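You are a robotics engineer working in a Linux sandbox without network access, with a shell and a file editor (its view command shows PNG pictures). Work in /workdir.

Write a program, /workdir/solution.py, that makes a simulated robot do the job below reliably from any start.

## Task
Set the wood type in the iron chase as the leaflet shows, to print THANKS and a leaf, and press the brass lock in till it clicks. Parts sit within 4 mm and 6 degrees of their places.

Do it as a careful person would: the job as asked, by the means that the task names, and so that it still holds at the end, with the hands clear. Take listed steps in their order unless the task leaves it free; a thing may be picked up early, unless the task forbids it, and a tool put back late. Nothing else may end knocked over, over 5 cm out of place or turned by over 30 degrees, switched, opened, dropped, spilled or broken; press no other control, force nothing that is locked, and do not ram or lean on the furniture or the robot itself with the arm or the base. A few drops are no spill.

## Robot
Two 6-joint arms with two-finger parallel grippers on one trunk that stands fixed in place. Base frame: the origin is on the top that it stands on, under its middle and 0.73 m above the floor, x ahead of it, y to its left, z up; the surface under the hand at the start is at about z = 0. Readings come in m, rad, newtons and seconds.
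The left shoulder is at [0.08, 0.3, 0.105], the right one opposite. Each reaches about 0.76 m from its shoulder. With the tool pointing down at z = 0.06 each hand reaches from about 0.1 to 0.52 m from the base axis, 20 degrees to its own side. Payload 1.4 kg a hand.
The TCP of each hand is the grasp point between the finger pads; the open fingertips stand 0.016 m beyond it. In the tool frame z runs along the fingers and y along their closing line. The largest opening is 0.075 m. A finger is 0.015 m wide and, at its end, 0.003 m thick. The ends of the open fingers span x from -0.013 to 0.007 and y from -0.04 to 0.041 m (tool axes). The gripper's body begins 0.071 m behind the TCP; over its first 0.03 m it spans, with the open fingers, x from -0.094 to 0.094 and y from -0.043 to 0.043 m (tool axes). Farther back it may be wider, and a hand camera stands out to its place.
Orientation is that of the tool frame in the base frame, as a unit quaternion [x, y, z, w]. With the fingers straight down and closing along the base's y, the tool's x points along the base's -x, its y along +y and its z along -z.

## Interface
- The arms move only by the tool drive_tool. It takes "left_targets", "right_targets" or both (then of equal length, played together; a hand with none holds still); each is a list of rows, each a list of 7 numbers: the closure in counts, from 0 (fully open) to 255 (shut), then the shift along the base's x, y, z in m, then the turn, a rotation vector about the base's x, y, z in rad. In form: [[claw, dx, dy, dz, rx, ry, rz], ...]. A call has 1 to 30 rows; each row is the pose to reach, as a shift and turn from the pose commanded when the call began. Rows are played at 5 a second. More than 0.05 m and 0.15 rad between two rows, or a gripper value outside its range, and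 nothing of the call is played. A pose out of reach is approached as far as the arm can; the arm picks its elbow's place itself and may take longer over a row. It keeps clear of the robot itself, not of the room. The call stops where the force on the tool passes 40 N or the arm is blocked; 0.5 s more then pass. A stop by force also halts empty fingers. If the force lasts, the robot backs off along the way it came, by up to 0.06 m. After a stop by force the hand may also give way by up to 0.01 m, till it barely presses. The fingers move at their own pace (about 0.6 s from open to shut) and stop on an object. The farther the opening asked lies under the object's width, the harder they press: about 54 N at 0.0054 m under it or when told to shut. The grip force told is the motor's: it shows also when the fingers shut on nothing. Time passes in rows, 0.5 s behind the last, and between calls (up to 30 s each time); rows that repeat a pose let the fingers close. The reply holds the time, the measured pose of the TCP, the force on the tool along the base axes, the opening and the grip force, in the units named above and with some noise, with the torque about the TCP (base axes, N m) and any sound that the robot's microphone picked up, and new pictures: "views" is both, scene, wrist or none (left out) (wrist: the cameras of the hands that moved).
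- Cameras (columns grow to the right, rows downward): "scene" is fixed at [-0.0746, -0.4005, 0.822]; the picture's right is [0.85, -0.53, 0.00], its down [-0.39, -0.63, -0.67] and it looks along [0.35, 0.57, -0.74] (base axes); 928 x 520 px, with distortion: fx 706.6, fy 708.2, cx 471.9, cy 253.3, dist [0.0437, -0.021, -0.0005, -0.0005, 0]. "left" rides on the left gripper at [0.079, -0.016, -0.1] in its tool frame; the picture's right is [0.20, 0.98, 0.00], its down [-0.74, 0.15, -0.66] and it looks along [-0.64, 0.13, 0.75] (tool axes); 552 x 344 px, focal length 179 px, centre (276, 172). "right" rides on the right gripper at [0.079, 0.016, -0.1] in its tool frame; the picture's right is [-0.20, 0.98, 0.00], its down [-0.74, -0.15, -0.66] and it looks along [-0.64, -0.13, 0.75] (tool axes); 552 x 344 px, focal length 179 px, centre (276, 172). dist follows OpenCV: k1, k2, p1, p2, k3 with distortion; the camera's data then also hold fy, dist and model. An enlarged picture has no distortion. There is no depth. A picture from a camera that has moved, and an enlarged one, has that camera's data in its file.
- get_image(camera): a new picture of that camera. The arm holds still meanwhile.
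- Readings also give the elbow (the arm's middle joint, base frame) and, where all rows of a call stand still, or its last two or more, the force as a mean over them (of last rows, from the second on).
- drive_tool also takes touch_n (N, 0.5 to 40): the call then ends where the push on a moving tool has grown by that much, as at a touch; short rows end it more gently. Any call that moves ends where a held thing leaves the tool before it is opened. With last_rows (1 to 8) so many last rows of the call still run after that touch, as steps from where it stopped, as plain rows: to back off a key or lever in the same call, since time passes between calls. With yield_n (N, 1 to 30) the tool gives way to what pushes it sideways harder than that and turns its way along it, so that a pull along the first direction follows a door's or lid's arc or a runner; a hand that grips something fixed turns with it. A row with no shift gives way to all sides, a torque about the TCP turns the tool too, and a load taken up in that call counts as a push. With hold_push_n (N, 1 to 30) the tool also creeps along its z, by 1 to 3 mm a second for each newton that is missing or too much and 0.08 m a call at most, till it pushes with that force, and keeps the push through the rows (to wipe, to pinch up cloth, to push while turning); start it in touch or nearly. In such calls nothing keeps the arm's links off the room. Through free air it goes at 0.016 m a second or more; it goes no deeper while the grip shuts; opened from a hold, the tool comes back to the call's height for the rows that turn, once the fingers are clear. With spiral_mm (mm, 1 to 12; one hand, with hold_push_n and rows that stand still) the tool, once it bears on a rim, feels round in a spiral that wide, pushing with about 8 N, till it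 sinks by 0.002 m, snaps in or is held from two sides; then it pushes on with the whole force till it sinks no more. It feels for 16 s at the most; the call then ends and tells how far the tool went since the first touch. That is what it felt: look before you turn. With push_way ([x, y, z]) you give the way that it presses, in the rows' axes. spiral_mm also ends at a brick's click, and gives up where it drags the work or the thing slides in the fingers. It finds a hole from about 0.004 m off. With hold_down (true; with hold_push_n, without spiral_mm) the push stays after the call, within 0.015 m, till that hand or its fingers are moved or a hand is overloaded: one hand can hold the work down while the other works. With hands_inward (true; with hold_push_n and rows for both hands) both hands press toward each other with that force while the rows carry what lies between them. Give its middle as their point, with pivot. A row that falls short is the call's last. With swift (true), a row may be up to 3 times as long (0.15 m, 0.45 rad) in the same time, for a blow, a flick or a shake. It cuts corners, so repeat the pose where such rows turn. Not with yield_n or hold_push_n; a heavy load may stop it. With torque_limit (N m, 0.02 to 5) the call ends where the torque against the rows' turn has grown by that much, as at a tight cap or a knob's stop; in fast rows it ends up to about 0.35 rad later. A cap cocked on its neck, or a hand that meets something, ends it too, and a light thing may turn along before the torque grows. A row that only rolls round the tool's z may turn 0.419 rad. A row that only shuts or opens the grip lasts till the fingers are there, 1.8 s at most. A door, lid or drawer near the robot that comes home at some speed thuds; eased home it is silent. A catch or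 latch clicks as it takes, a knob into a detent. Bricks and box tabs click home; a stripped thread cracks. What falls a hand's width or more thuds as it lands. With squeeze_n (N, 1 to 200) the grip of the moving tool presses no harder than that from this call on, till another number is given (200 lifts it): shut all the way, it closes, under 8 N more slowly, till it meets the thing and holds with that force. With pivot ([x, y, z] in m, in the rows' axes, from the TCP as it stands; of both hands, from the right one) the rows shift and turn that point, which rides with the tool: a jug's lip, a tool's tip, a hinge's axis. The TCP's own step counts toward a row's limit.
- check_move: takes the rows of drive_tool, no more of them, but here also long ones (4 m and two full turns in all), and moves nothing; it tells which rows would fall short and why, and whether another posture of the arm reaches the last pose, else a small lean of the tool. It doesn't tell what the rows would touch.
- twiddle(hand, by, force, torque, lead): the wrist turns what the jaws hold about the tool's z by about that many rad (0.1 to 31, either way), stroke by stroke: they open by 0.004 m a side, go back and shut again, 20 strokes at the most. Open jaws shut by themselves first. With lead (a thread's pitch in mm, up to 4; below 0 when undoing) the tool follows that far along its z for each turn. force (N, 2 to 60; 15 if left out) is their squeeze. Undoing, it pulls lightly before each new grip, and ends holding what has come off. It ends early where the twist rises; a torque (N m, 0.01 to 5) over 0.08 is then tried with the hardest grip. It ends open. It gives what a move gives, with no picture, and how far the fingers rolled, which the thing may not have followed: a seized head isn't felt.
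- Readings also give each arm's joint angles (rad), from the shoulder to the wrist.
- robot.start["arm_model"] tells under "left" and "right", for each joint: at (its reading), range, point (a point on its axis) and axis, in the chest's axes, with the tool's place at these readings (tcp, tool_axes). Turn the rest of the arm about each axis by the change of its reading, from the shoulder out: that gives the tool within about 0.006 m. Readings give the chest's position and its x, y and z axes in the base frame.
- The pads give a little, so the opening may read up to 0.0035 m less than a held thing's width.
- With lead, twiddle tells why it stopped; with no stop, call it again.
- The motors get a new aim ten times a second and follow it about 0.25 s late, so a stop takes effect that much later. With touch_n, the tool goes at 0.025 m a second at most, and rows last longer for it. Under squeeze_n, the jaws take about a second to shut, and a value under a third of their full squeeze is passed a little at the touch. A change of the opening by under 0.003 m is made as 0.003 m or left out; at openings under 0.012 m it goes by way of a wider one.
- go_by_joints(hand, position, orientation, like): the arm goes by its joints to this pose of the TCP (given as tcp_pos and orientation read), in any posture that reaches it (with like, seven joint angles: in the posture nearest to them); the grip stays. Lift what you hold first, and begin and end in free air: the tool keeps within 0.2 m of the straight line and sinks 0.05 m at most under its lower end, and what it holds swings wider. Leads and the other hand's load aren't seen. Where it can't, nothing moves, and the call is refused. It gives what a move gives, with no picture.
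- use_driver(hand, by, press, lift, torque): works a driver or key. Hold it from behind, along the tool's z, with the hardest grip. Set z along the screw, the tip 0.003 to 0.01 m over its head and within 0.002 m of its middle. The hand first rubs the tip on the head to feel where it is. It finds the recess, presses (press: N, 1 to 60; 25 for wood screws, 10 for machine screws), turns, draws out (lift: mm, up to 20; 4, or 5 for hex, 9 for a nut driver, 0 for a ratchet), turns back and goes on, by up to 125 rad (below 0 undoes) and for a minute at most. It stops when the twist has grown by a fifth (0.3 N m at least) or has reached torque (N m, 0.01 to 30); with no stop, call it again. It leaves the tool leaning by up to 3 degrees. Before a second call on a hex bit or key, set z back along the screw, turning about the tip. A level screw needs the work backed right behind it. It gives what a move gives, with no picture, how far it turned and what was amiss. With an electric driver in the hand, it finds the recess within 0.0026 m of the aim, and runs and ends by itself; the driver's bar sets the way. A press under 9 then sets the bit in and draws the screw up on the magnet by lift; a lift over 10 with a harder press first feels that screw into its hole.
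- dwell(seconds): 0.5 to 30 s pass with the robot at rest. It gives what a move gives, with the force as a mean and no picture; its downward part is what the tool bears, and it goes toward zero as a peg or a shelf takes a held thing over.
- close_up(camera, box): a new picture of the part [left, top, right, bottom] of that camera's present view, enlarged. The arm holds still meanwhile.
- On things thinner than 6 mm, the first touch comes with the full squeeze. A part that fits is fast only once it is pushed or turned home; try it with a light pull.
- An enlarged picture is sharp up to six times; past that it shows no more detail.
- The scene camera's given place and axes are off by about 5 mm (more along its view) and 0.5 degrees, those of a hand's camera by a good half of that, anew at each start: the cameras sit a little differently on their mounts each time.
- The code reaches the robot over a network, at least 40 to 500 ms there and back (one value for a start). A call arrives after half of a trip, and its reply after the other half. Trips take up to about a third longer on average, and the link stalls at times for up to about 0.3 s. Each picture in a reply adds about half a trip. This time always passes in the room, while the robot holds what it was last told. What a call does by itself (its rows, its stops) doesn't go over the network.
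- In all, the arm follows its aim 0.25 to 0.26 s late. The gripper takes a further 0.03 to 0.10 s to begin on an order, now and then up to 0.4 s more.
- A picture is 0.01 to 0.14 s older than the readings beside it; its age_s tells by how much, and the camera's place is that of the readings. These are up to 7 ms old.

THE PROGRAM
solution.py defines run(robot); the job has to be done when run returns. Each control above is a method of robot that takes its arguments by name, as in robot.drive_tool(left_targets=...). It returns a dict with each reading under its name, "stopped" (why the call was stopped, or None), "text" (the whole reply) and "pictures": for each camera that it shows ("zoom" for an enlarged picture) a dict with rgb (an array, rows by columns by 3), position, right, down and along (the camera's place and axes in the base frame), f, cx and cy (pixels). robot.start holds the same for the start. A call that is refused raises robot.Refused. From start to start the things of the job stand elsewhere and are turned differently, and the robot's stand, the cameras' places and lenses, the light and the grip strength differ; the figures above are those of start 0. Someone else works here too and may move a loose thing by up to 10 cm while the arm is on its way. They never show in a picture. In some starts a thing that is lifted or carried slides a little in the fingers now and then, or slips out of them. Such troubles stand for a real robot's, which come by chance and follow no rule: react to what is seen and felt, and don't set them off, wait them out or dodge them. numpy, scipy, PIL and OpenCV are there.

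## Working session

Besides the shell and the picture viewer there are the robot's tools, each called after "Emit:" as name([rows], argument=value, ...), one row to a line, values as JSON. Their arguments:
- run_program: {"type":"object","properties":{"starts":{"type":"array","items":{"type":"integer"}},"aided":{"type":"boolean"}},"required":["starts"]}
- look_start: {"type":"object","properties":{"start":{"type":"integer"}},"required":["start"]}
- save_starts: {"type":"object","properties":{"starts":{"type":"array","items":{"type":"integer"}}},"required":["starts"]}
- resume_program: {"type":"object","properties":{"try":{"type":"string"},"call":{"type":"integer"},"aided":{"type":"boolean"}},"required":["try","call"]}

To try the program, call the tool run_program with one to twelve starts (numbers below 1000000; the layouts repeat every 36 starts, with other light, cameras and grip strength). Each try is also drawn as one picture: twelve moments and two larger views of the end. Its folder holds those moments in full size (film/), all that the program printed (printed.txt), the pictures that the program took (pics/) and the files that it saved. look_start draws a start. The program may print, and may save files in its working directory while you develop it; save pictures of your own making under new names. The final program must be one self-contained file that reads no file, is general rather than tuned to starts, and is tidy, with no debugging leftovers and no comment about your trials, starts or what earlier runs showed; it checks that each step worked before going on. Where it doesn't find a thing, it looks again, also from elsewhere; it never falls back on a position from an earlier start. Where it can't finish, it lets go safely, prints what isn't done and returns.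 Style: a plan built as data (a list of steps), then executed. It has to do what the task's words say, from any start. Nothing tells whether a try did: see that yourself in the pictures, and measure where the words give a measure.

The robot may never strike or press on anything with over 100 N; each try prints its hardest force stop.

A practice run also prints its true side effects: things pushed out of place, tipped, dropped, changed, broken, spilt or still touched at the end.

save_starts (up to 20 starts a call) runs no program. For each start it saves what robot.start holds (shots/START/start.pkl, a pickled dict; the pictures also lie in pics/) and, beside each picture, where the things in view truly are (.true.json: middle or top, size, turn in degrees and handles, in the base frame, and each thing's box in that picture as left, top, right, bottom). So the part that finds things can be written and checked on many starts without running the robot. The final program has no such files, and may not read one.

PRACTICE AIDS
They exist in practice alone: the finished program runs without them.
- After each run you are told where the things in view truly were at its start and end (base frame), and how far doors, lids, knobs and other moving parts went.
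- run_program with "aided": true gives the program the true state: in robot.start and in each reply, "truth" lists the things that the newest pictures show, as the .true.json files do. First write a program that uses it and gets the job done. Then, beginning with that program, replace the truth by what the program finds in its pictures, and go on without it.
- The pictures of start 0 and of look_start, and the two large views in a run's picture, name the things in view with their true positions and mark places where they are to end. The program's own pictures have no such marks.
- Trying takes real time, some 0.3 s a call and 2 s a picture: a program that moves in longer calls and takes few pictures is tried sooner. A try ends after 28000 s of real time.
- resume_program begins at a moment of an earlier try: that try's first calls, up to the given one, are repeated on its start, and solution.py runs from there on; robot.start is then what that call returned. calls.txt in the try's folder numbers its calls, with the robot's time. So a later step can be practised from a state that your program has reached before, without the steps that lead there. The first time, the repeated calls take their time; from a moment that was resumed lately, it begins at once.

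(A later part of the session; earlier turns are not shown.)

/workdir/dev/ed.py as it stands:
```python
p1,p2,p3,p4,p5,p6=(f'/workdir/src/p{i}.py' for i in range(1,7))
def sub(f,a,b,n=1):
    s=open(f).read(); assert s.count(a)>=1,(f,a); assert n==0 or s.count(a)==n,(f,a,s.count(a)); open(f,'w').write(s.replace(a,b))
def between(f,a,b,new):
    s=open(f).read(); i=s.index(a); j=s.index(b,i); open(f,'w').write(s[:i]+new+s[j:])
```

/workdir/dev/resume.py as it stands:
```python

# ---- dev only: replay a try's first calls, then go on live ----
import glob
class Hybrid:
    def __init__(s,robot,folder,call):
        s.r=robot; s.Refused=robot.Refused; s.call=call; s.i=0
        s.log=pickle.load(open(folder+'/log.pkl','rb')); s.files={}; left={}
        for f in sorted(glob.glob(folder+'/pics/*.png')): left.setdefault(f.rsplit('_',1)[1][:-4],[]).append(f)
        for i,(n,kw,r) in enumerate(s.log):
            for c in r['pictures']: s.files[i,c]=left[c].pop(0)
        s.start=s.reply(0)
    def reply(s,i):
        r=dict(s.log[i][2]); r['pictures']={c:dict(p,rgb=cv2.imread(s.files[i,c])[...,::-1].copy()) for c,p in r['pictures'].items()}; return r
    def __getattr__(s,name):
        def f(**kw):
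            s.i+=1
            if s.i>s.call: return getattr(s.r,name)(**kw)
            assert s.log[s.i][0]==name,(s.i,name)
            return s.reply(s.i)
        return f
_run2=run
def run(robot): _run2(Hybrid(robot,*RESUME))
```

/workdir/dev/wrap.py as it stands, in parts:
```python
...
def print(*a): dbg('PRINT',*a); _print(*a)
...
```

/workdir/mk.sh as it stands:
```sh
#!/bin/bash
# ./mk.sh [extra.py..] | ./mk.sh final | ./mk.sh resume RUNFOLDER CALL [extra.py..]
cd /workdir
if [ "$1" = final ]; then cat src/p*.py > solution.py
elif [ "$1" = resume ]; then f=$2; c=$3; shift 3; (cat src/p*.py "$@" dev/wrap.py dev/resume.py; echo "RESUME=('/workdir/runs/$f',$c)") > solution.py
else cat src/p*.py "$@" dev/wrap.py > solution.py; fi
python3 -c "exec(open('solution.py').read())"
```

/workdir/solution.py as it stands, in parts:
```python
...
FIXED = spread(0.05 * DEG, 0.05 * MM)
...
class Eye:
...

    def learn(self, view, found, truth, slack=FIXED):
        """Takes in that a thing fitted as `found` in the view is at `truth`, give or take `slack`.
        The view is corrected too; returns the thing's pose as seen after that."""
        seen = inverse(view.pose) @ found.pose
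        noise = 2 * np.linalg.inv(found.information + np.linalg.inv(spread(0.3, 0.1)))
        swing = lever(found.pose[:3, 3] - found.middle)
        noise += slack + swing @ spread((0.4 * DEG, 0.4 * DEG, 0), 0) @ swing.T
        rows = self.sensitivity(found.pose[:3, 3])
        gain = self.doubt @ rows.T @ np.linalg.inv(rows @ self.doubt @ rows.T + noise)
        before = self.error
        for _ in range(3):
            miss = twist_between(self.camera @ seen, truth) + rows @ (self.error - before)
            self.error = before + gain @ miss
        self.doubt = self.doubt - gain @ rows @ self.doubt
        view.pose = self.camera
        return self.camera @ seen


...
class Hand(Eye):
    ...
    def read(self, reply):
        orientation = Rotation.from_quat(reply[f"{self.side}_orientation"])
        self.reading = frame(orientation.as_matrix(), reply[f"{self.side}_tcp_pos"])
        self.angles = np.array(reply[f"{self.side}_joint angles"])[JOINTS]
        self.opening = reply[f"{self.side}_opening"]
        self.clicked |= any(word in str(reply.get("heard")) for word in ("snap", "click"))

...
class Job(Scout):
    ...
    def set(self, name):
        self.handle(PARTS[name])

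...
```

View /workdir/runs/032_start366/film.png

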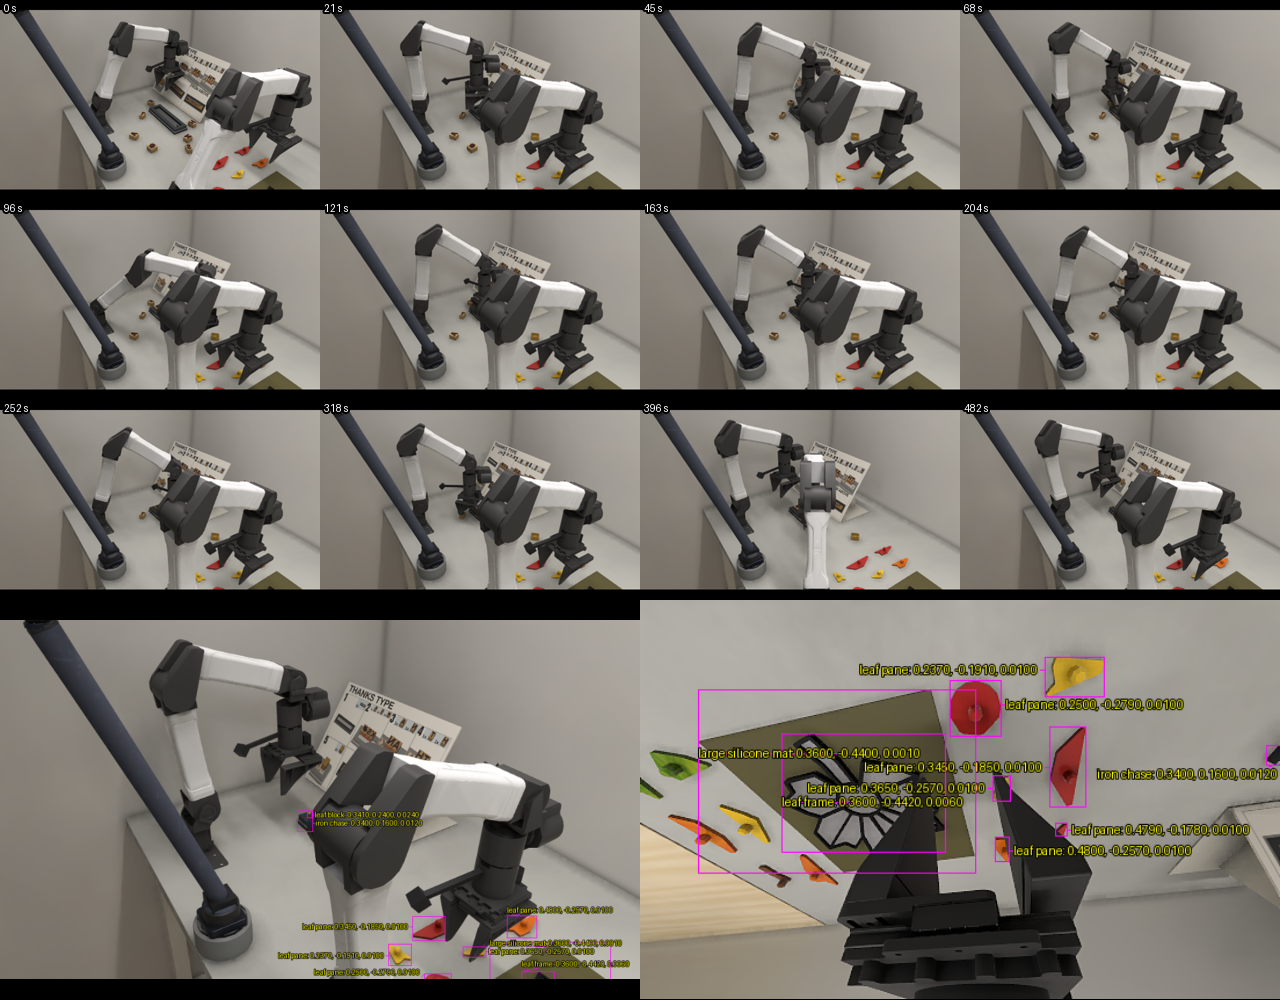

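```bash
cd /workdir && python3 - <<'E'
exec(open('dev/ed.py').read())
sub(p3,'def learn(self, view, found, truth, slack=FIXED):','def learn(self, view, found, known, slack=FIXED):')
sub(p3,'is at `truth`, give','is at `known`, give')
sub(p3,'self.camera @ seen, truth)','self.camera @ seen, known)')
E
grep -n 'truth' src/p*.py; ./mk.sh final
python3 - <<'E'
import ast,sys
src=open('/workdir/solution.py').read()
t=ast.parse(src)
names=set()
for n in ast.walk(t):
    if isinstance(n,ast.Name) and isinstance(n.ctx,ast.Load): names.add(n.id)
    if isinstance(n,ast.Attribute) and isinstance(n.ctx,ast.Load): names.add(n.attr)
for n in ast.walk(t):
    if isinstance(n,(ast.FunctionDef,ast.ClassDef)) and n.name not in names and not n.name.startswith('__'): print('unused def',n.name)
    if isinstance(n,ast.Name) and isinstance(n.ctx,ast.Store) and n.id not in names and n.id!='_': print('unused name',n.id,n.lineno)
    if isinstance(n,ast.Attribute) and isinstance(n.ctx,ast.Store) and n.attr not in names: print('unused attr',n.attr,n.lineno)
E
tail -15 solution.py
```

```text
unused def run
unused def survey
unused def proofread
unused def press
unused def inspect
                print(f"While clearing the hands: {trouble}")


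def run(robot):
    job, steps = Job(robot), list(PLAN)
    try:
        while steps:
            job.perform(*steps[0])
            steps.pop(0)
        print("The type is set and the lock has clicked home.")
    except Exception as trouble:
        left = ", ".join(" ".join(filter(None, step)) for step in steps)
        print(f"Stopped: {trouble}. Not done: {left}.")
    finally:
        job.finish()
```

Emit:
run_program(starts=[20,21,22,23,24,25,26,27,28,29])

```text
start 20: the program ran to its end; ended at 565 s after 406 calls; force stops 0; side effects: none; picture: runs/033_start20/film.png
truly, at the start (base frame, m): leaf block middle [0.175, 0.184, 0.012], turned 13.0 degrees; letter s block middle [0.327, -0.057, 0.012], turned 128.0 degrees; letter k block middle [0.275, 0.269, 0.012], turned 114.0 degrees; letter n block middle [0.404, 0.119, 0.012], turned -6.0 degrees; letter a block middle [0.175, -0.173, 0.012], turned -167.0 degrees; letter h block middle [0.316, 0.37, 0.012], turned 128.0 degrees; letter t block middle [0.101, 0.08, 0.012], turned -93.0 degrees; brass lock middle [0.212, 0.345, 0.011], turned -95.0 degrees; leaf pane middle [0.43, -0.307, 0.01], turned 35.0 degrees; leaf pane middle [0.429, -0.228, 0.01], turned 134.0 degrees; leaf pane middle [0.315, -0.307, 0.01], turned -165.0 degrees; leaf pane middle [0.295, -0.235, 0.01], turned 91.0 degrees; thanks type leaflet middle [0.553, 0.15, 0.133], turned -94.0 degrees; leaf pane middle [0.2, -0.329, 0.01], turned 74.0 degrees; iron chase middle [0.29, 0.11, 0.012], turned -90.0 degrees; large silicone mat middle [0.31, -0.49, 0.001], turned -90.0 degrees
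truly, at the end (base frame, m): leaf block middle [0.29, 0.19, 0.024], turned -90.0 degrees; letter s block middle [0.291, 0.165, 0.024], turned 90.0 degrees; letter k block middle [0.29, 0.144, 0.024], turned -90.0 degrees; letter n block middle [0.29, 0.121, 0.024], turned -90.0 degrees; letter a block middle [0.29, 0.096, 0.024], turned -90.0 degrees; letter h block middle [0.291, 0.072, 0.024], turned 90.0 degrees; letter t block middle [0.29, 0.05, 0.024], turned -90.0 degrees; brass lock middle [0.29, 0.026, 0.023], turned -90.0 degrees; leaf pane middle [0.315, -0.307, 0.01], turned -165.0 degrees; leaf pane middle [0.2, -0.329, 0.01], turned 74.0 degrees; leaf pane middle [0.295, -0.235, 0.01], turned 91.0 degrees; leaf pane middle [0.187, -0.241, 0.01], turned 89.0 degrees; leaf pane middle [0.43, -0.307, 0.01], turned 35.0 degrees; iron chase middle [0.29, 0.11, 0.012], turned -90.0 degrees; leaf pane middle [0.429, -0.228, 0.01], turned 134.0 degrees; large silicone mat middle [0.31, -0.49, 0.001], turned -90.0 degrees
H: the H is no longer at (0.319, 0.382, 0.000); trying again
The type is set and the lock has clicked home.

start 21: the program ran to its end; ended at 463 s after 438 calls; force stops 0; side effects: none; picture: runs/033_start21/film.png
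truly, at the start (base frame, m): leaf block middle [0.086, 0.152, 0.012], turned 64.0 degrees; letter s block middle [0.191, 0.056, 0.012], turned 1.0 degrees; letter k block middle [0.278, 0.269, 0.012], turned -155.0 degrees; letter n block middle [0.214, 0.254, 0.012], turned 14.0 degrees; letter a block middle [0.271, 0.344, 0.012], turned -57.0 degrees; letter h block middle [0.163, -0.09, 0.012], turned -33.0 degrees; letter t block middle [0.084, 0.079, 0.012], turned 44.0 degrees; brass lock middle [0.366, 0.218, 0.011], turned 128.0 degrees; leaf pane middle [0.43, -0.307, 0.01], turned 35.0 degrees; leaf pane middle [0.429, -0.228, 0.01], turned 134.0 degrees; leaf pane middle [0.315, -0.307, 0.01], turned -165.0 degrees; thanks type leaflet middle [0.526, 0.201, 0.133], turned -91.0 degrees; leaf pane middle [0.295, -0.235, 0.01], turned 91.0 degrees; leaf pane middle [0.2, -0.329, 0.01], turned 74.0 degrees; iron chase middle [0.29, 0.11, 0.012], turned -90.0 degrees; large silicone mat middle [0.31, -0.49, 0.001], turned -90.0 degrees
truly, at the end (base frame, m): leaf block middle [0.291, 0.19, 0.024], turned -90.0 degrees; letter s block middle [0.29, 0.165, 0.024], turned -90.0 degrees; letter k block middle [0.291, 0.144, 0.024], turned -90.0 degrees; letter n block middle [0.291, 0.121, 0.024], turned -90.0 degrees; letter a block middle [0.291, 0.096, 0.024], turned -90.0 degrees; letter h block middle [0.29, 0.072, 0.024], turned -90.0 degrees; letter t block middle [0.29, 0.05, 0.024], turned -90.0 degrees; brass lock middle [0.29, 0.026, 0.023], turned 90.0 degrees; leaf pane middle [0.315, -0.307, 0.01], turned -165.0 degrees; leaf pane middle [0.2, -0.329, 0.01], turned 74.0 degrees; leaf pane middle [0.295, -0.235, 0.01], turned 91.0 degrees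; leaf pane middle [0.187, -0.241, 0.01], turned 89.0 degrees; leaf pane middle [0.43, -0.307, 0.01], turned 35.0 degrees; iron chase middle [0.29, 0.11, 0.012], turned -90.0 degrees; leaf pane middle [0.429, -0.228, 0.01], turned 134.0 degrees; large silicone mat middle [0.31, -0.49, 0.001], turned -90.0 degrees
The type is set and the lock has clicked home.

start 22: the program ran to its end; ended at 550 s after 415 calls; force stops 0; side effects: none; picture: runs/033_start22/film.png
truly, at the start (base frame, m): leaf block middle [0.25, 0.365, 0.012], turned -164.0 degrees; letter s block middle [0.387, 0.069, 0.012], turned 79.0 degrees; letter k block middle [0.372, 0.421, 0.012], turned -70.0 degrees; letter n block middle [0.362, 0.136, 0.012], turned 178.0 degrees; letter a block middle [0.211, 0.092, 0.012], turned 14.0 degrees; letter h block middle [0.158, 0.263, 0.012], turned 146.0 degrees; letter t block middle [0.383, 0.298, 0.012], turned -113.0 degrees; brass lock middle [0.308, 0.403, 0.011], turned -160.0 degrees; leaf pane middle [0.43, -0.257, 0.01], turned 35.0 degrees; leaf pane middle [0.315, -0.257, 0.01], turned -165.0 degrees; leaf pane middle [0.429, -0.178, 0.01], turned 134.0 degrees; leaf pane middle [0.295, -0.185, 0.01], turned 91.0 degrees; thanks type leaflet middle [0.531, 0.145, 0.133], turned -89.0 degrees; iron chase middle [0.29, 0.16, 0.012], turned -90.0 degrees; large silicone mat middle [0.31, -0.44, 0.001], turned -90.0 degrees; leaf frame middle [0.31, -0.442, 0.006], turned -90.0 degrees
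truly, at the end (base frame, m): leaf block middle [0.29, 0.24, 0.024], turned -90.0 degrees; letter s block middle [0.291, 0.215, 0.024], turned -90.0 degrees; letter k block middle [0.291, 0.194, 0.024], turned -90.0 degrees; letter n block middle [0.291, 0.171, 0.024], turned 90.0 degrees; letter a block middle [0.291, 0.147, 0.024], turned -90.0 degrees; letter h block middle [0.291, 0.122, 0.024], turned -90.0 degrees; letter t block middle [0.29, 0.1, 0.024], turned -90.0 degrees; brass lock middle [0.29, 0.076, 0.023], turned 89.0 degrees; leaf pane middle [0.2, -0.279, 0.01], turned 74.0 degrees; leaf pane middle [0.315, -0.257, 0.01], turned -165.0 degrees; leaf pane middle [0.295, -0.185, 0.01], turned 91.0 degrees; leaf pane middle [0.187, -0.191, 0.01], turned 89.0 degrees; iron chase middle [0.29, 0.16, 0.012], turned -90.0 degrees; large silicone mat middle [0.31, -0.44, 0.001], turned -90.0 degrees; leaf frame middle [0.31, -0.442, 0.006], turned -90.0 degrees; leaf pane middle [0.43, -0.257, 0.01], turned 35.0 degrees
The type is set and the lock has clicked home.

start 23: the program ran to its end; ended at 468 s after 418 calls; force stops 0; side effects: none; picture: runs/033_start23/film.png
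truly, at the start (base frame, m): leaf block middle [0.264, 0.365, 0.012], turned 33.0 degrees; letter s block middle [0.219, 0.137, 0.012], turned -173.0 degrees; letter k block middle [0.157, 0.501, 0.012], turned 69.0 degrees; letter n block middle [0.366, 0.032, 0.012], turned -26.0 degrees; letter a block middle [0.165, 0.106, 0.012], turned 180.0 degrees; letter h block middle [0.169, 0.235, 0.012], turned 159.0 degrees; brass lock middle [0.101, -0.02, 0.011], turned 131.0 degrees; leaf pane middle [0.43, -0.207, 0.01], turned 35.0 degrees; thanks type leaflet middle [0.504, 0.177, 0.133], turned -90.0 degrees; leaf pane middle [0.315, -0.207, 0.01], turned -165.0 degrees; iron chase middle [0.29, 0.21, 0.012], turned -90.0 degrees; leaf frame middle [0.31, -0.392, 0.006], turned -90.0 degrees; large silicone mat middle [0.31, -0.39, 0.001], turned -90.0 degrees; leaf pane middle [0.429, -0.128, 0.01], turned 134.0 degrees; leaf pane middle [0.295, -0.135, 0.01], turned 91.0 degrees; leaf pane middle [0.2, -0.229, 0.01], turned 74.0 degrees
truly, at the end (base frame, m): leaf block middle [0.29, 0.29, 0.024], turned -90.0 degrees; letter s block middle [0.291, 0.265, 0.024], turned 90.0 degrees; letter k block middle [0.291, 0.244, 0.024], turned -90.0 degrees; letter n block middle [0.291, 0.221, 0.024], turned -90.0 degrees; letter a block middle [0.29, 0.196, 0.024], turned -90.0 degrees; letter h block middle [0.291, 0.172, 0.024], turned 90.0 degrees; letter t block middle [0.29, 0.15, 0.024], turned -90.0 degrees; brass lock middle [0.29, 0.126, 0.023], turned 90.0 degrees; iron chase middle [0.29, 0.21, 0.012], turned -90.0 degrees; leaf pane middle [0.2, -0.229, 0.01], turned 74.0 degrees; leaf frame middle [0.31, -0.392, 0.006], turned -90.0 degrees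; large silicone mat middle [0.31, -0.39, 0.001], turned -90.0 degrees; leaf pane middle [0.315, -0.207, 0.01], turned -165.0 degrees; leaf pane middle [0.295, -0.135, 0.01], turned 91.0 degrees; leaf pane middle [0.187, -0.141, 0.01], turned 89.0 degrees; leaf pane middle [0.429, -0.128, 0.01], turned 134.0 degrees
The type is set and the lock has clicked home.

start 24: the program ran to its end; ended at 443 s after 381 calls; force stops 0; side effects: none; picture: runs/033_start24/film.png
truly, at the start (base frame, m): leaf block middle [0.312, 0.389, 0.012], turned -86.0 degrees; letter s block middle [0.375, 0.241, 0.012], turned -64.0 degrees; letter k block middle [0.205, 0.183, 0.012], turned 28.0 degrees; letter n block middle [0.331, 0.029, 0.012], turned -29.0 degrees; letter a block middle [0.096, 0.09, 0.012], turned 102.0 degrees; letter h block middle [0.26, 0.439, 0.012], turned -128.0 degrees; letter t block middle [0.191, 0.441, 0.012], turned -2.0 degrees; brass lock middle [0.376, 0.372, 0.011], turned 0.0 degrees; thanks type leaflet middle [0.521, 0.241, 0.133], turned -90.0 degrees; leaf pane middle [0.43, -0.207, 0.01], turned 35.0 degrees; iron chase middle [0.29, 0.21, 0.012], turned -90.0 degrees; leaf pane middle [0.315, -0.207, 0.01], turned -165.0 degrees; leaf frame middle [0.31, -0.392, 0.006], turned -90.0 degrees; large silicone mat middle [0.31, -0.39, 0.001], turned -90.0 degrees; leaf pane middle [0.429, -0.128, 0.01], turned 134.0 degrees; leaf pane middle [0.295, -0.135, 0.01], turned 91.0 degrees
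truly, at the end (base frame, m): leaf block middle [0.291, 0.29, 0.024], turned -90.0 degrees; letter s block middle [0.291, 0.265, 0.024], turned -90.0 degrees; letter k block middle [0.291, 0.244, 0.024], turned -90.0 degrees; letter n block middle [0.291, 0.221, 0.024], turned -90.0 degrees; letter a block middle [0.291, 0.197, 0.024], turned -90.0 degrees; letter h block middle [0.291, 0.172, 0.024], turned 90.0 degrees; letter t block middle [0.291, 0.15, 0.024], turned -90.0 degrees; brass lock middle [0.29, 0.126, 0.023], turned -90.0 degrees; iron chase middle [0.29, 0.21, 0.012], turned -90.0 degrees; leaf pane middle [0.2, -0.229, 0.01], turned 74.0 degrees; leaf frame middle [0.31, -0.392, 0.006], turned -90.0 degrees; large silicone mat middle [0.31, -0.39, 0.001], turned -90.0 degrees; leaf pane middle [0.315, -0.207, 0.01], turned -165.0 degrees; leaf pane middle [0.295, -0.135, 0.01], turned 91.0 degrees; leaf pane middle [0.187, -0.141, 0.01], turned 89.0 degrees; leaf pane middle [0.43, -0.207, 0.01], turned 35.0 degrees
The type is set and the lock has clicked home.

start 25: the program ran to its end; ended at 602 s after 409 calls; force stops 0; side effects: none; picture: runs/033_start25/film.png
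truly, at the start (base frame, m): leaf block middle [0.432, 0.186, 0.012], turned 114.0 degrees; letter s block middle [0.302, 0.337, 0.012], turned 165.0 degrees; letter k block middle [0.246, 0.38, 0.012], turned 20.0 degrees; letter n block middle [0.263, -0.032, 0.012], turned 93.0 degrees; letter a block middle [0.17, 0.123, 0.012], turned -96.0 degrees; letter h block middle [0.249, 0.214, 0.012], turned -54.0 degrees; letter t block middle [0.465, 0.436, 0.012], turned -172.0 degrees; brass lock middle [0.238, 0.322, 0.011], turned 86.0 degrees; leaf pane middle [0.365, -0.257, 0.01], turned -165.0 degrees; leaf pane middle [0.48, -0.257, 0.01], turned 35.0 degrees; leaf pane middle [0.345, -0.185, 0.01], turned 91.0 degrees; iron chase middle [0.34, 0.16, 0.012], turned -90.0 degrees; leaf pane middle [0.479, -0.178, 0.01], turned 134.0 degrees; leaf pane middle [0.25, -0.279, 0.01], turned 74.0 degrees; large silicone mat middle [0.36, -0.44, 0.001], turned -90.0 degrees; leaf frame middle [0.36, -0.442, 0.006], turned -90.0 degrees
truly, at the end (base frame, m): leaf block middle [0.34, 0.24, 0.024], turned -90.0 degrees; letter s block middle [0.341, 0.215, 0.024], turned 90.0 degrees; letter k block middle [0.341, 0.194, 0.024], turned -90.0 degrees; letter n block middle [0.34, 0.171, 0.024], turned 90.0 degrees; letter a block middle [0.34, 0.147, 0.024], turned -90.0 degrees; letter h block middle [0.34, 0.122, 0.024], turned -90.0 degrees; letter t block middle [0.34, 0.1, 0.024], turned -90.0 degrees; brass lock middle [0.34, 0.076, 0.023], turned -90.0 degrees; leaf pane middle [0.25, -0.279, 0.01], turned 74.0 degrees; leaf pane middle [0.237, -0.191, 0.01], turned 89.0 degrees; leaf pane middle [0.365, -0.257, 0.01], turned -165.0 degrees; leaf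 pane middle [0.345, -0.185, 0.01], turned 91.0 degrees; iron chase middle [0.34, 0.16, 0.012], turned -90.0 degrees; leaf frame middle [0.36, -0.442, 0.006], turned -90.0 degrees; large silicone mat middle [0.36, -0.44, 0.001], turned -90.0 degrees; leaf pane middle [0.48, -0.257, 0.01], turned 35.0 degrees
The type is set and the lock has clicked home.

start 26: the program ran to its end; ended at 504 s after 408 calls; force stops 0; side effects: none; picture: runs/033_start26/film.png
truly, at the start (base frame, m): leaf block middle [0.276, 0.374, 0.012], turned 149.0 degrees; letter s block middle [0.26, 0.063, 0.012], turned 86.0 degrees; letter k block middle [0.201, 0.125, 0.012], turned 5.0 degrees; letter n block middle [0.5, -0.062, 0.012], turned -55.0 degrees; letter a block middle [0.188, 0.22, 0.012], turned 19.0 degrees; letter h block middle [0.414, 0.084, 0.012], turned 151.0 degrees; letter t block middle [0.249, 0.305, 0.012], turned 114.0 degrees; brass lock middle [0.276, -0.067, 0.011], turned 34.0 degrees; leaf pane middle [0.365, -0.257, 0.01], turned -165.0 degrees; leaf pane middle [0.48, -0.257, 0.01], turned 35.0 degrees; leaf pane middle [0.345, -0.185, 0.01], turned 91.0 degrees; iron chase middle [0.34, 0.16, 0.012], turned -90.0 degrees; leaf pane middle [0.479, -0.178, 0.01], turned 134.0 degrees; large silicone mat middle [0.36, -0.44, 0.001], turned -90.0 degrees; leaf frame middle [0.36, -0.442, 0.006], turned -90.0 degrees; thanks type leaflet middle [0.585, 0.221, 0.133], turned -99.0 degrees
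truly, at the end (base frame, m): leaf block middle [0.34, 0.24, 0.024], turned -90.0 degrees; letter s block middle [0.34, 0.215, 0.024], turned 90.0 degrees; letter k block middle [0.34, 0.194, 0.024], turned -90.0 degrees; letter n block middle [0.341, 0.171, 0.024], turned 90.0 degrees; letter a block middle [0.34, 0.146, 0.024], turned -90.0 degrees; letter h block middle [0.341, 0.122, 0.024], turned 90.0 degrees; letter t block middle [0.34, 0.1, 0.024], turned -90.0 degrees; brass lock middle [0.34, 0.076, 0.023], turned -90.0 degrees; leaf pane middle [0.25, -0.279, 0.01], turned 74.0 degrees; leaf pane middle [0.237, -0.191, 0.01], turned 89.0 degrees; leaf pane middle [0.365, -0.257, 0.01], turned -165.0 degrees; leaf pane middle [0.345, -0.185, 0.01], turned 91.0 degrees; iron chase middle [0.34, 0.16, 0.012], turned -90.0 degrees; leaf frame middle [0.36, -0.442, 0.006], turned -90.0 degrees; large silicone mat middle [0.36, -0.44, 0.001], turned -90.0 degrees; leaf pane middle [0.479, -0.178, 0.01], turned 134.0 degrees
The type is set and the lock has clicked home.

start 27: the program ran to its end; ended at 414 s after 416 calls; force stops 0; side effects: none; picture: runs/033_start27/film.png
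truly, at the start (base frame, m): leaf block middle [0.325, 0.554, 0.012], turned -32.0 degrees; letter s block middle [0.117, 0.162, 0.012], turned 42.0 degrees; letter k block middle [0.133, 0.474, 0.012], turned -2.0 degrees; letter n block middle [0.424, 0.075, 0.012], turned 101.0 degrees; letter a block middle [0.212, -0.033, 0.012], turned 123.0 degrees; letter h block middle [0.307, 0.412, 0.012], turned 43.0 degrees; letter t block middle [0.222, 0.297, 0.012], turned 153.0 degrees; brass lock middle [0.215, 0.124, 0.011], turned -127.0 degrees; iron chase middle [0.34, 0.26, 0.012], turned -90.0 degrees; leaf frame middle [0.36, -0.342, 0.006], turned -90.0 degrees; large silicone mat middle [0.36, -0.34, 0.001], turned -90.0 degrees; thanks type leaflet middle [0.529, 0.347, 0.133], turned -84.0 degrees; leaf pane middle [0.365, -0.157, 0.01], turned -165.0 degrees; leaf pane middle [0.48, -0.157, 0.01], turned 35.0 degrees; leaf pane middle [0.25, -0.179, 0.01], turned 74.0 degrees; leaf pane middle [0.345, -0.085, 0.01], turned 91.0 degrees
truly, at the end (base frame, m): leaf block middle [0.341, 0.34, 0.024], turned -90.0 degrees; letter s block middle [0.341, 0.315, 0.024], turned 90.0 degrees; letter k block middle [0.34, 0.294, 0.024], turned -90.0 degrees; letter n block middle [0.34, 0.271, 0.024], turned 90.0 degrees; letter a block middle [0.34, 0.246, 0.024], turned -90.0 degrees; letter h block middle [0.34, 0.222, 0.024], turned -90.0 degrees; letter t block middle [0.34, 0.2, 0.024], turned -90.0 degrees; brass lock middle [0.34, 0.176, 0.023], turned 90.0 degrees; iron chase middle [0.34, 0.26, 0.012], turned -90.0 degrees; leaf frame middle [0.36, -0.342, 0.006], turned -90.0 degrees; large silicone mat middle [0.36, -0.34, 0.001], turned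 -90.0 degrees; leaf pane middle [0.25, -0.179, 0.01], turned 74.0 degrees; leaf pane middle [0.365, -0.157, 0.01], turned -165.0 degrees; leaf pane middle [0.244, -0.508, 0.01], turned -94.0 degrees; leaf pane middle [0.237, -0.091, 0.01], turned 89.0 degrees; leaf pane middle [0.345, -0.526, 0.01], turned 38.0 degrees
The type is set and the lock has clicked home.

start 28: the program ran to its end; ended at 608 s after 410 calls; force stops 0; side effects: none; picture: runs/033_start28/film.png
truly, at the start (base frame, m): leaf block middle [0.232, 0.096, 0.012], turned -109.0 degrees; letter s block middle [0.215, 0.222, 0.012], turned -54.0 degrees; letter n block middle [0.218, 0.287, 0.012], turned -64.0 degrees; letter a block middle [0.306, -0.111, 0.012], turned 0.0 degrees; letter h block middle [0.159, 0.312, 0.012], turned 40.0 degrees; letter t block middle [0.374, 0.323, 0.012], turned -179.0 degrees; brass lock middle [0.22, 0.042, 0.011], turned -58.0 degrees; leaf pane middle [0.365, -0.257, 0.01], turned -165.0 degrees; leaf pane middle [0.48, -0.257, 0.01], turned 35.0 degrees; leaf pane middle [0.345, -0.185, 0.01], turned 91.0 degrees; iron chase middle [0.34, 0.16, 0.012], turned -90.0 degrees; leaf pane middle [0.479, -0.178, 0.01], turned 134.0 degrees; thanks type leaflet middle [0.582, 0.249, 0.133], turned -102.0 degrees; large silicone mat middle [0.36, -0.44, 0.001], turned -90.0 degrees; leaf frame middle [0.36, -0.442, 0.006], turned -90.0 degrees; leaf pane middle [0.237, -0.191, 0.01], turned 89.0 degrees
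truly, at the end (base frame, m): leaf block middle [0.341, 0.24, 0.024], turned -90.0 degrees; letter s block middle [0.341, 0.215, 0.024], turned -90.0 degrees; letter k block middle [0.341, 0.194, 0.024], turned -90.0 degrees; letter n block middle [0.341, 0.171, 0.024], turned -90.0 degrees; letter a block middle [0.34, 0.147, 0.024], turned -90.0 degrees; letter h block middle [0.34, 0.122, 0.024], turned -90.0 degrees; letter t block middle [0.34, 0.099, 0.024], turned -90.0 degrees; brass lock middle [0.34, 0.076, 0.023], turned -90.0 degrees; leaf pane middle [0.25, -0.279, 0.01], turned 74.0 degrees; leaf pane middle [0.237, -0.191, 0.01], turned 89.0 degrees; leaf pane middle [0.365, -0.257, 0.01], turned -165.0 degrees; leaf pane middle [0.345, -0.185, 0.01], turned 91.0 degrees; iron chase middle [0.34, 0.16, 0.012], turned -90.0 degrees; leaf frame middle [0.36, -0.442, 0.006], turned -90.0 degrees; large silicone mat middle [0.36, -0.44, 0.001], turned -90.0 degrees; leaf pane middle [0.48, -0.257, 0.01], turned 35.0 degrees
H: there is less room around the H than it seemed; trying again
The type is set and the lock has clicked home.

start 29: the program ran to its end; ended at 487 s after 424 calls; force stops 0; side effects: none; picture: runs/033_start29/film.png
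truly, at the start (base frame, m): leaf block middle [0.225, 0.143, 0.012], turned 2.0 degrees; letter s block middle [0.423, 0.053, 0.012], turned 143.0 degrees; letter k block middle [0.215, 0.325, 0.012], turned -61.0 degrees; letter n block middle [0.188, -0.017, 0.012], turned 34.0 degrees; letter a block middle [0.406, -0.085, 0.012], turned -45.0 degrees; letter h block middle [0.299, 0.394, 0.012], turned -92.0 degrees; letter t block middle [0.436, 0.336, 0.012], turned -102.0 degrees; brass lock middle [0.336, -0.037, 0.011], turned -9.0 degrees; leaf pane middle [0.365, -0.257, 0.01], turned -165.0 degrees; leaf pane middle [0.48, -0.257, 0.01], turned 35.0 degrees; leaf pane middle [0.345, -0.185, 0.01], turned 91.0 degrees; iron chase middle [0.34, 0.16, 0.012], turned -90.0 degrees; leaf pane middle [0.479, -0.178, 0.01], turned 134.0 degrees; leaf pane middle [0.25, -0.279, 0.01], turned 74.0 degrees; large silicone mat middle [0.36, -0.44, 0.001], turned -90.0 degrees; leaf frame middle [0.36, -0.442, 0.006], turned -90.0 degrees
truly, at the end (base frame, m): leaf block middle [0.34, 0.24, 0.024], turned -90.0 degrees; letter s block middle [0.341, 0.215, 0.024], turned 90.0 degrees; letter k block middle [0.341, 0.194, 0.024], turned -90.0 degrees; letter n block middle [0.34, 0.171, 0.024], turned -90.0 degrees; letter a block middle [0.34, 0.146, 0.024], turned -90.0 degrees; letter h block middle [0.341, 0.122, 0.024], turned -90.0 degrees; letter t block middle [0.34, 0.1, 0.024], turned -90.0 degrees; brass lock middle [0.34, 0.076, 0.023], turned -90.0 degrees; leaf pane middle [0.25, -0.279, 0.01], turned 74.0 degrees; leaf pane middle [0.237, -0.191, 0.01], turned 89.0 degrees; leaf pane middle [0.365, -0.257, 0.01], turned -165.0 degrees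; leaf pane middle [0.345, -0.185, 0.01], turned 91.0 degrees; iron chase middle [0.34, 0.16, 0.012], turned -90.0 degrees; leaf frame middle [0.36, -0.442, 0.006], turned -90.0 degrees; large silicone mat middle [0.36, -0.44, 0.001], turned -90.0 degrees; leaf pane middle [0.48, -0.257, 0.01], turned 35.0 degrees
The type is set and the lock has clicked home.
```

```bash
cd /workdir; cp solution.py bak/final_033.py; ls runs/033_start20 runs/033_start20/film; ls runs/033_start20/pics | tail -8; tail -25 runs/033_start20/calls.txt | cut -c1-220; for s in 20 21 22 23 24 25 26 27 28 29; do echo $s $(grep -c -i -E 'snap|click' runs/033_start$s/calls.txt) $(grep -c -i -E 'thud|left the tool|blocked' runs/033_start$s/calls.txt); done; cat mont.py
```

```text
runs/033_start20:
calls.txt
film
film.png
pics
printed.txt
solution.py

runs/033_start20/film:
00_0s.png
01_24s.png
02_57s.png
03_78s.png
04_100s.png
05_127s.png
06_182s.png
07_228s.png
08_286s.png
09_364s.png
10_504s.png
11_565s.png
445_zoom.json
445_zoom.png
446_zoom.json
446_zoom.png
449_zoom.json
449_zoom.png
450_zoom.json
450_zoom.png
382 528.4 s close_up
383 529.0 s close_up
384 530.8 s drive_tool
385 531.2 s close_up
386 532.9 s drive_tool
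387 534.4 s drive_tool
388 538.3 s drive_tool
389 540.0 s drive_tool
390 541.7 s drive_tool
391 543.4 s drive_tool
392 544.9 s drive_tool
393 546.1 s drive_tool
394 547.8 s drive_tool
395 548.2 s check_move
396 552.5 s drive_tool
397 554.2 s drive_tool
398 554.6 s close_up
399 555.3 s close_up
400 556.1 s check_move
401 558.2 s drive_tool
402 558.5 s close_up
403 559.3 s close_up
404 560.9 s drive_tool
405 561.3 s check_move
406 564.4 s drive_tool
20 0 0
21 0 0
22 0 0
23 0 0
24 0 0
25 0 0
26 0 0
27 0 0
28 0 0
29 0 0
import sys,cv2,numpy as np
# usage: mont.py out cols width files...
out=sys.argv[1]; cols=int(sys.argv[2]); w=int(sys.argv[3]); fs=sys.argv[4:]
ims=[cv2.imread(f) for f in fs]
h=max(int(i.shape[0]*w/i.shape[1]) for i in ims)
o=[]
for f,i in zip(fs,ims):
    c=np.zeros((h,w,3),np.uint8); j=cv2.resize(i,(w,int(i.shape[0]*w/i.shape[1])),interpolation=cv2.INTER_AREA); c[:j.shape[0]]=j
    cv2.putText(c,f.split('/')[-1][:-4],(3,14),0,0.45,(0,255,255),1); o.append(c)
while len(o)%cols: o.append(np.zeros((h,w,3),np.uint8))
cv2.imwrite(out,np.vstack([np.hstack(o[i:i+cols]) for i in range(0,len(o),cols)]))
```

```bash
cd /workdir && f=""; for s in 20 21 22 23 24 25 26 27 28 29; do f="$f $(ls runs/033_start$s/pics/*_zoom.png | sort -V | tail -4 | sed -n '2p;4p')"; done; python3 mont.py m.png 4 400 $f; python3 mont.py m1.png 3 600 $(for s in 20 21 22 23 24 25 26 27 28; do ls runs/033_start$s/film/00_*; done)
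```

```text
(no output)
```

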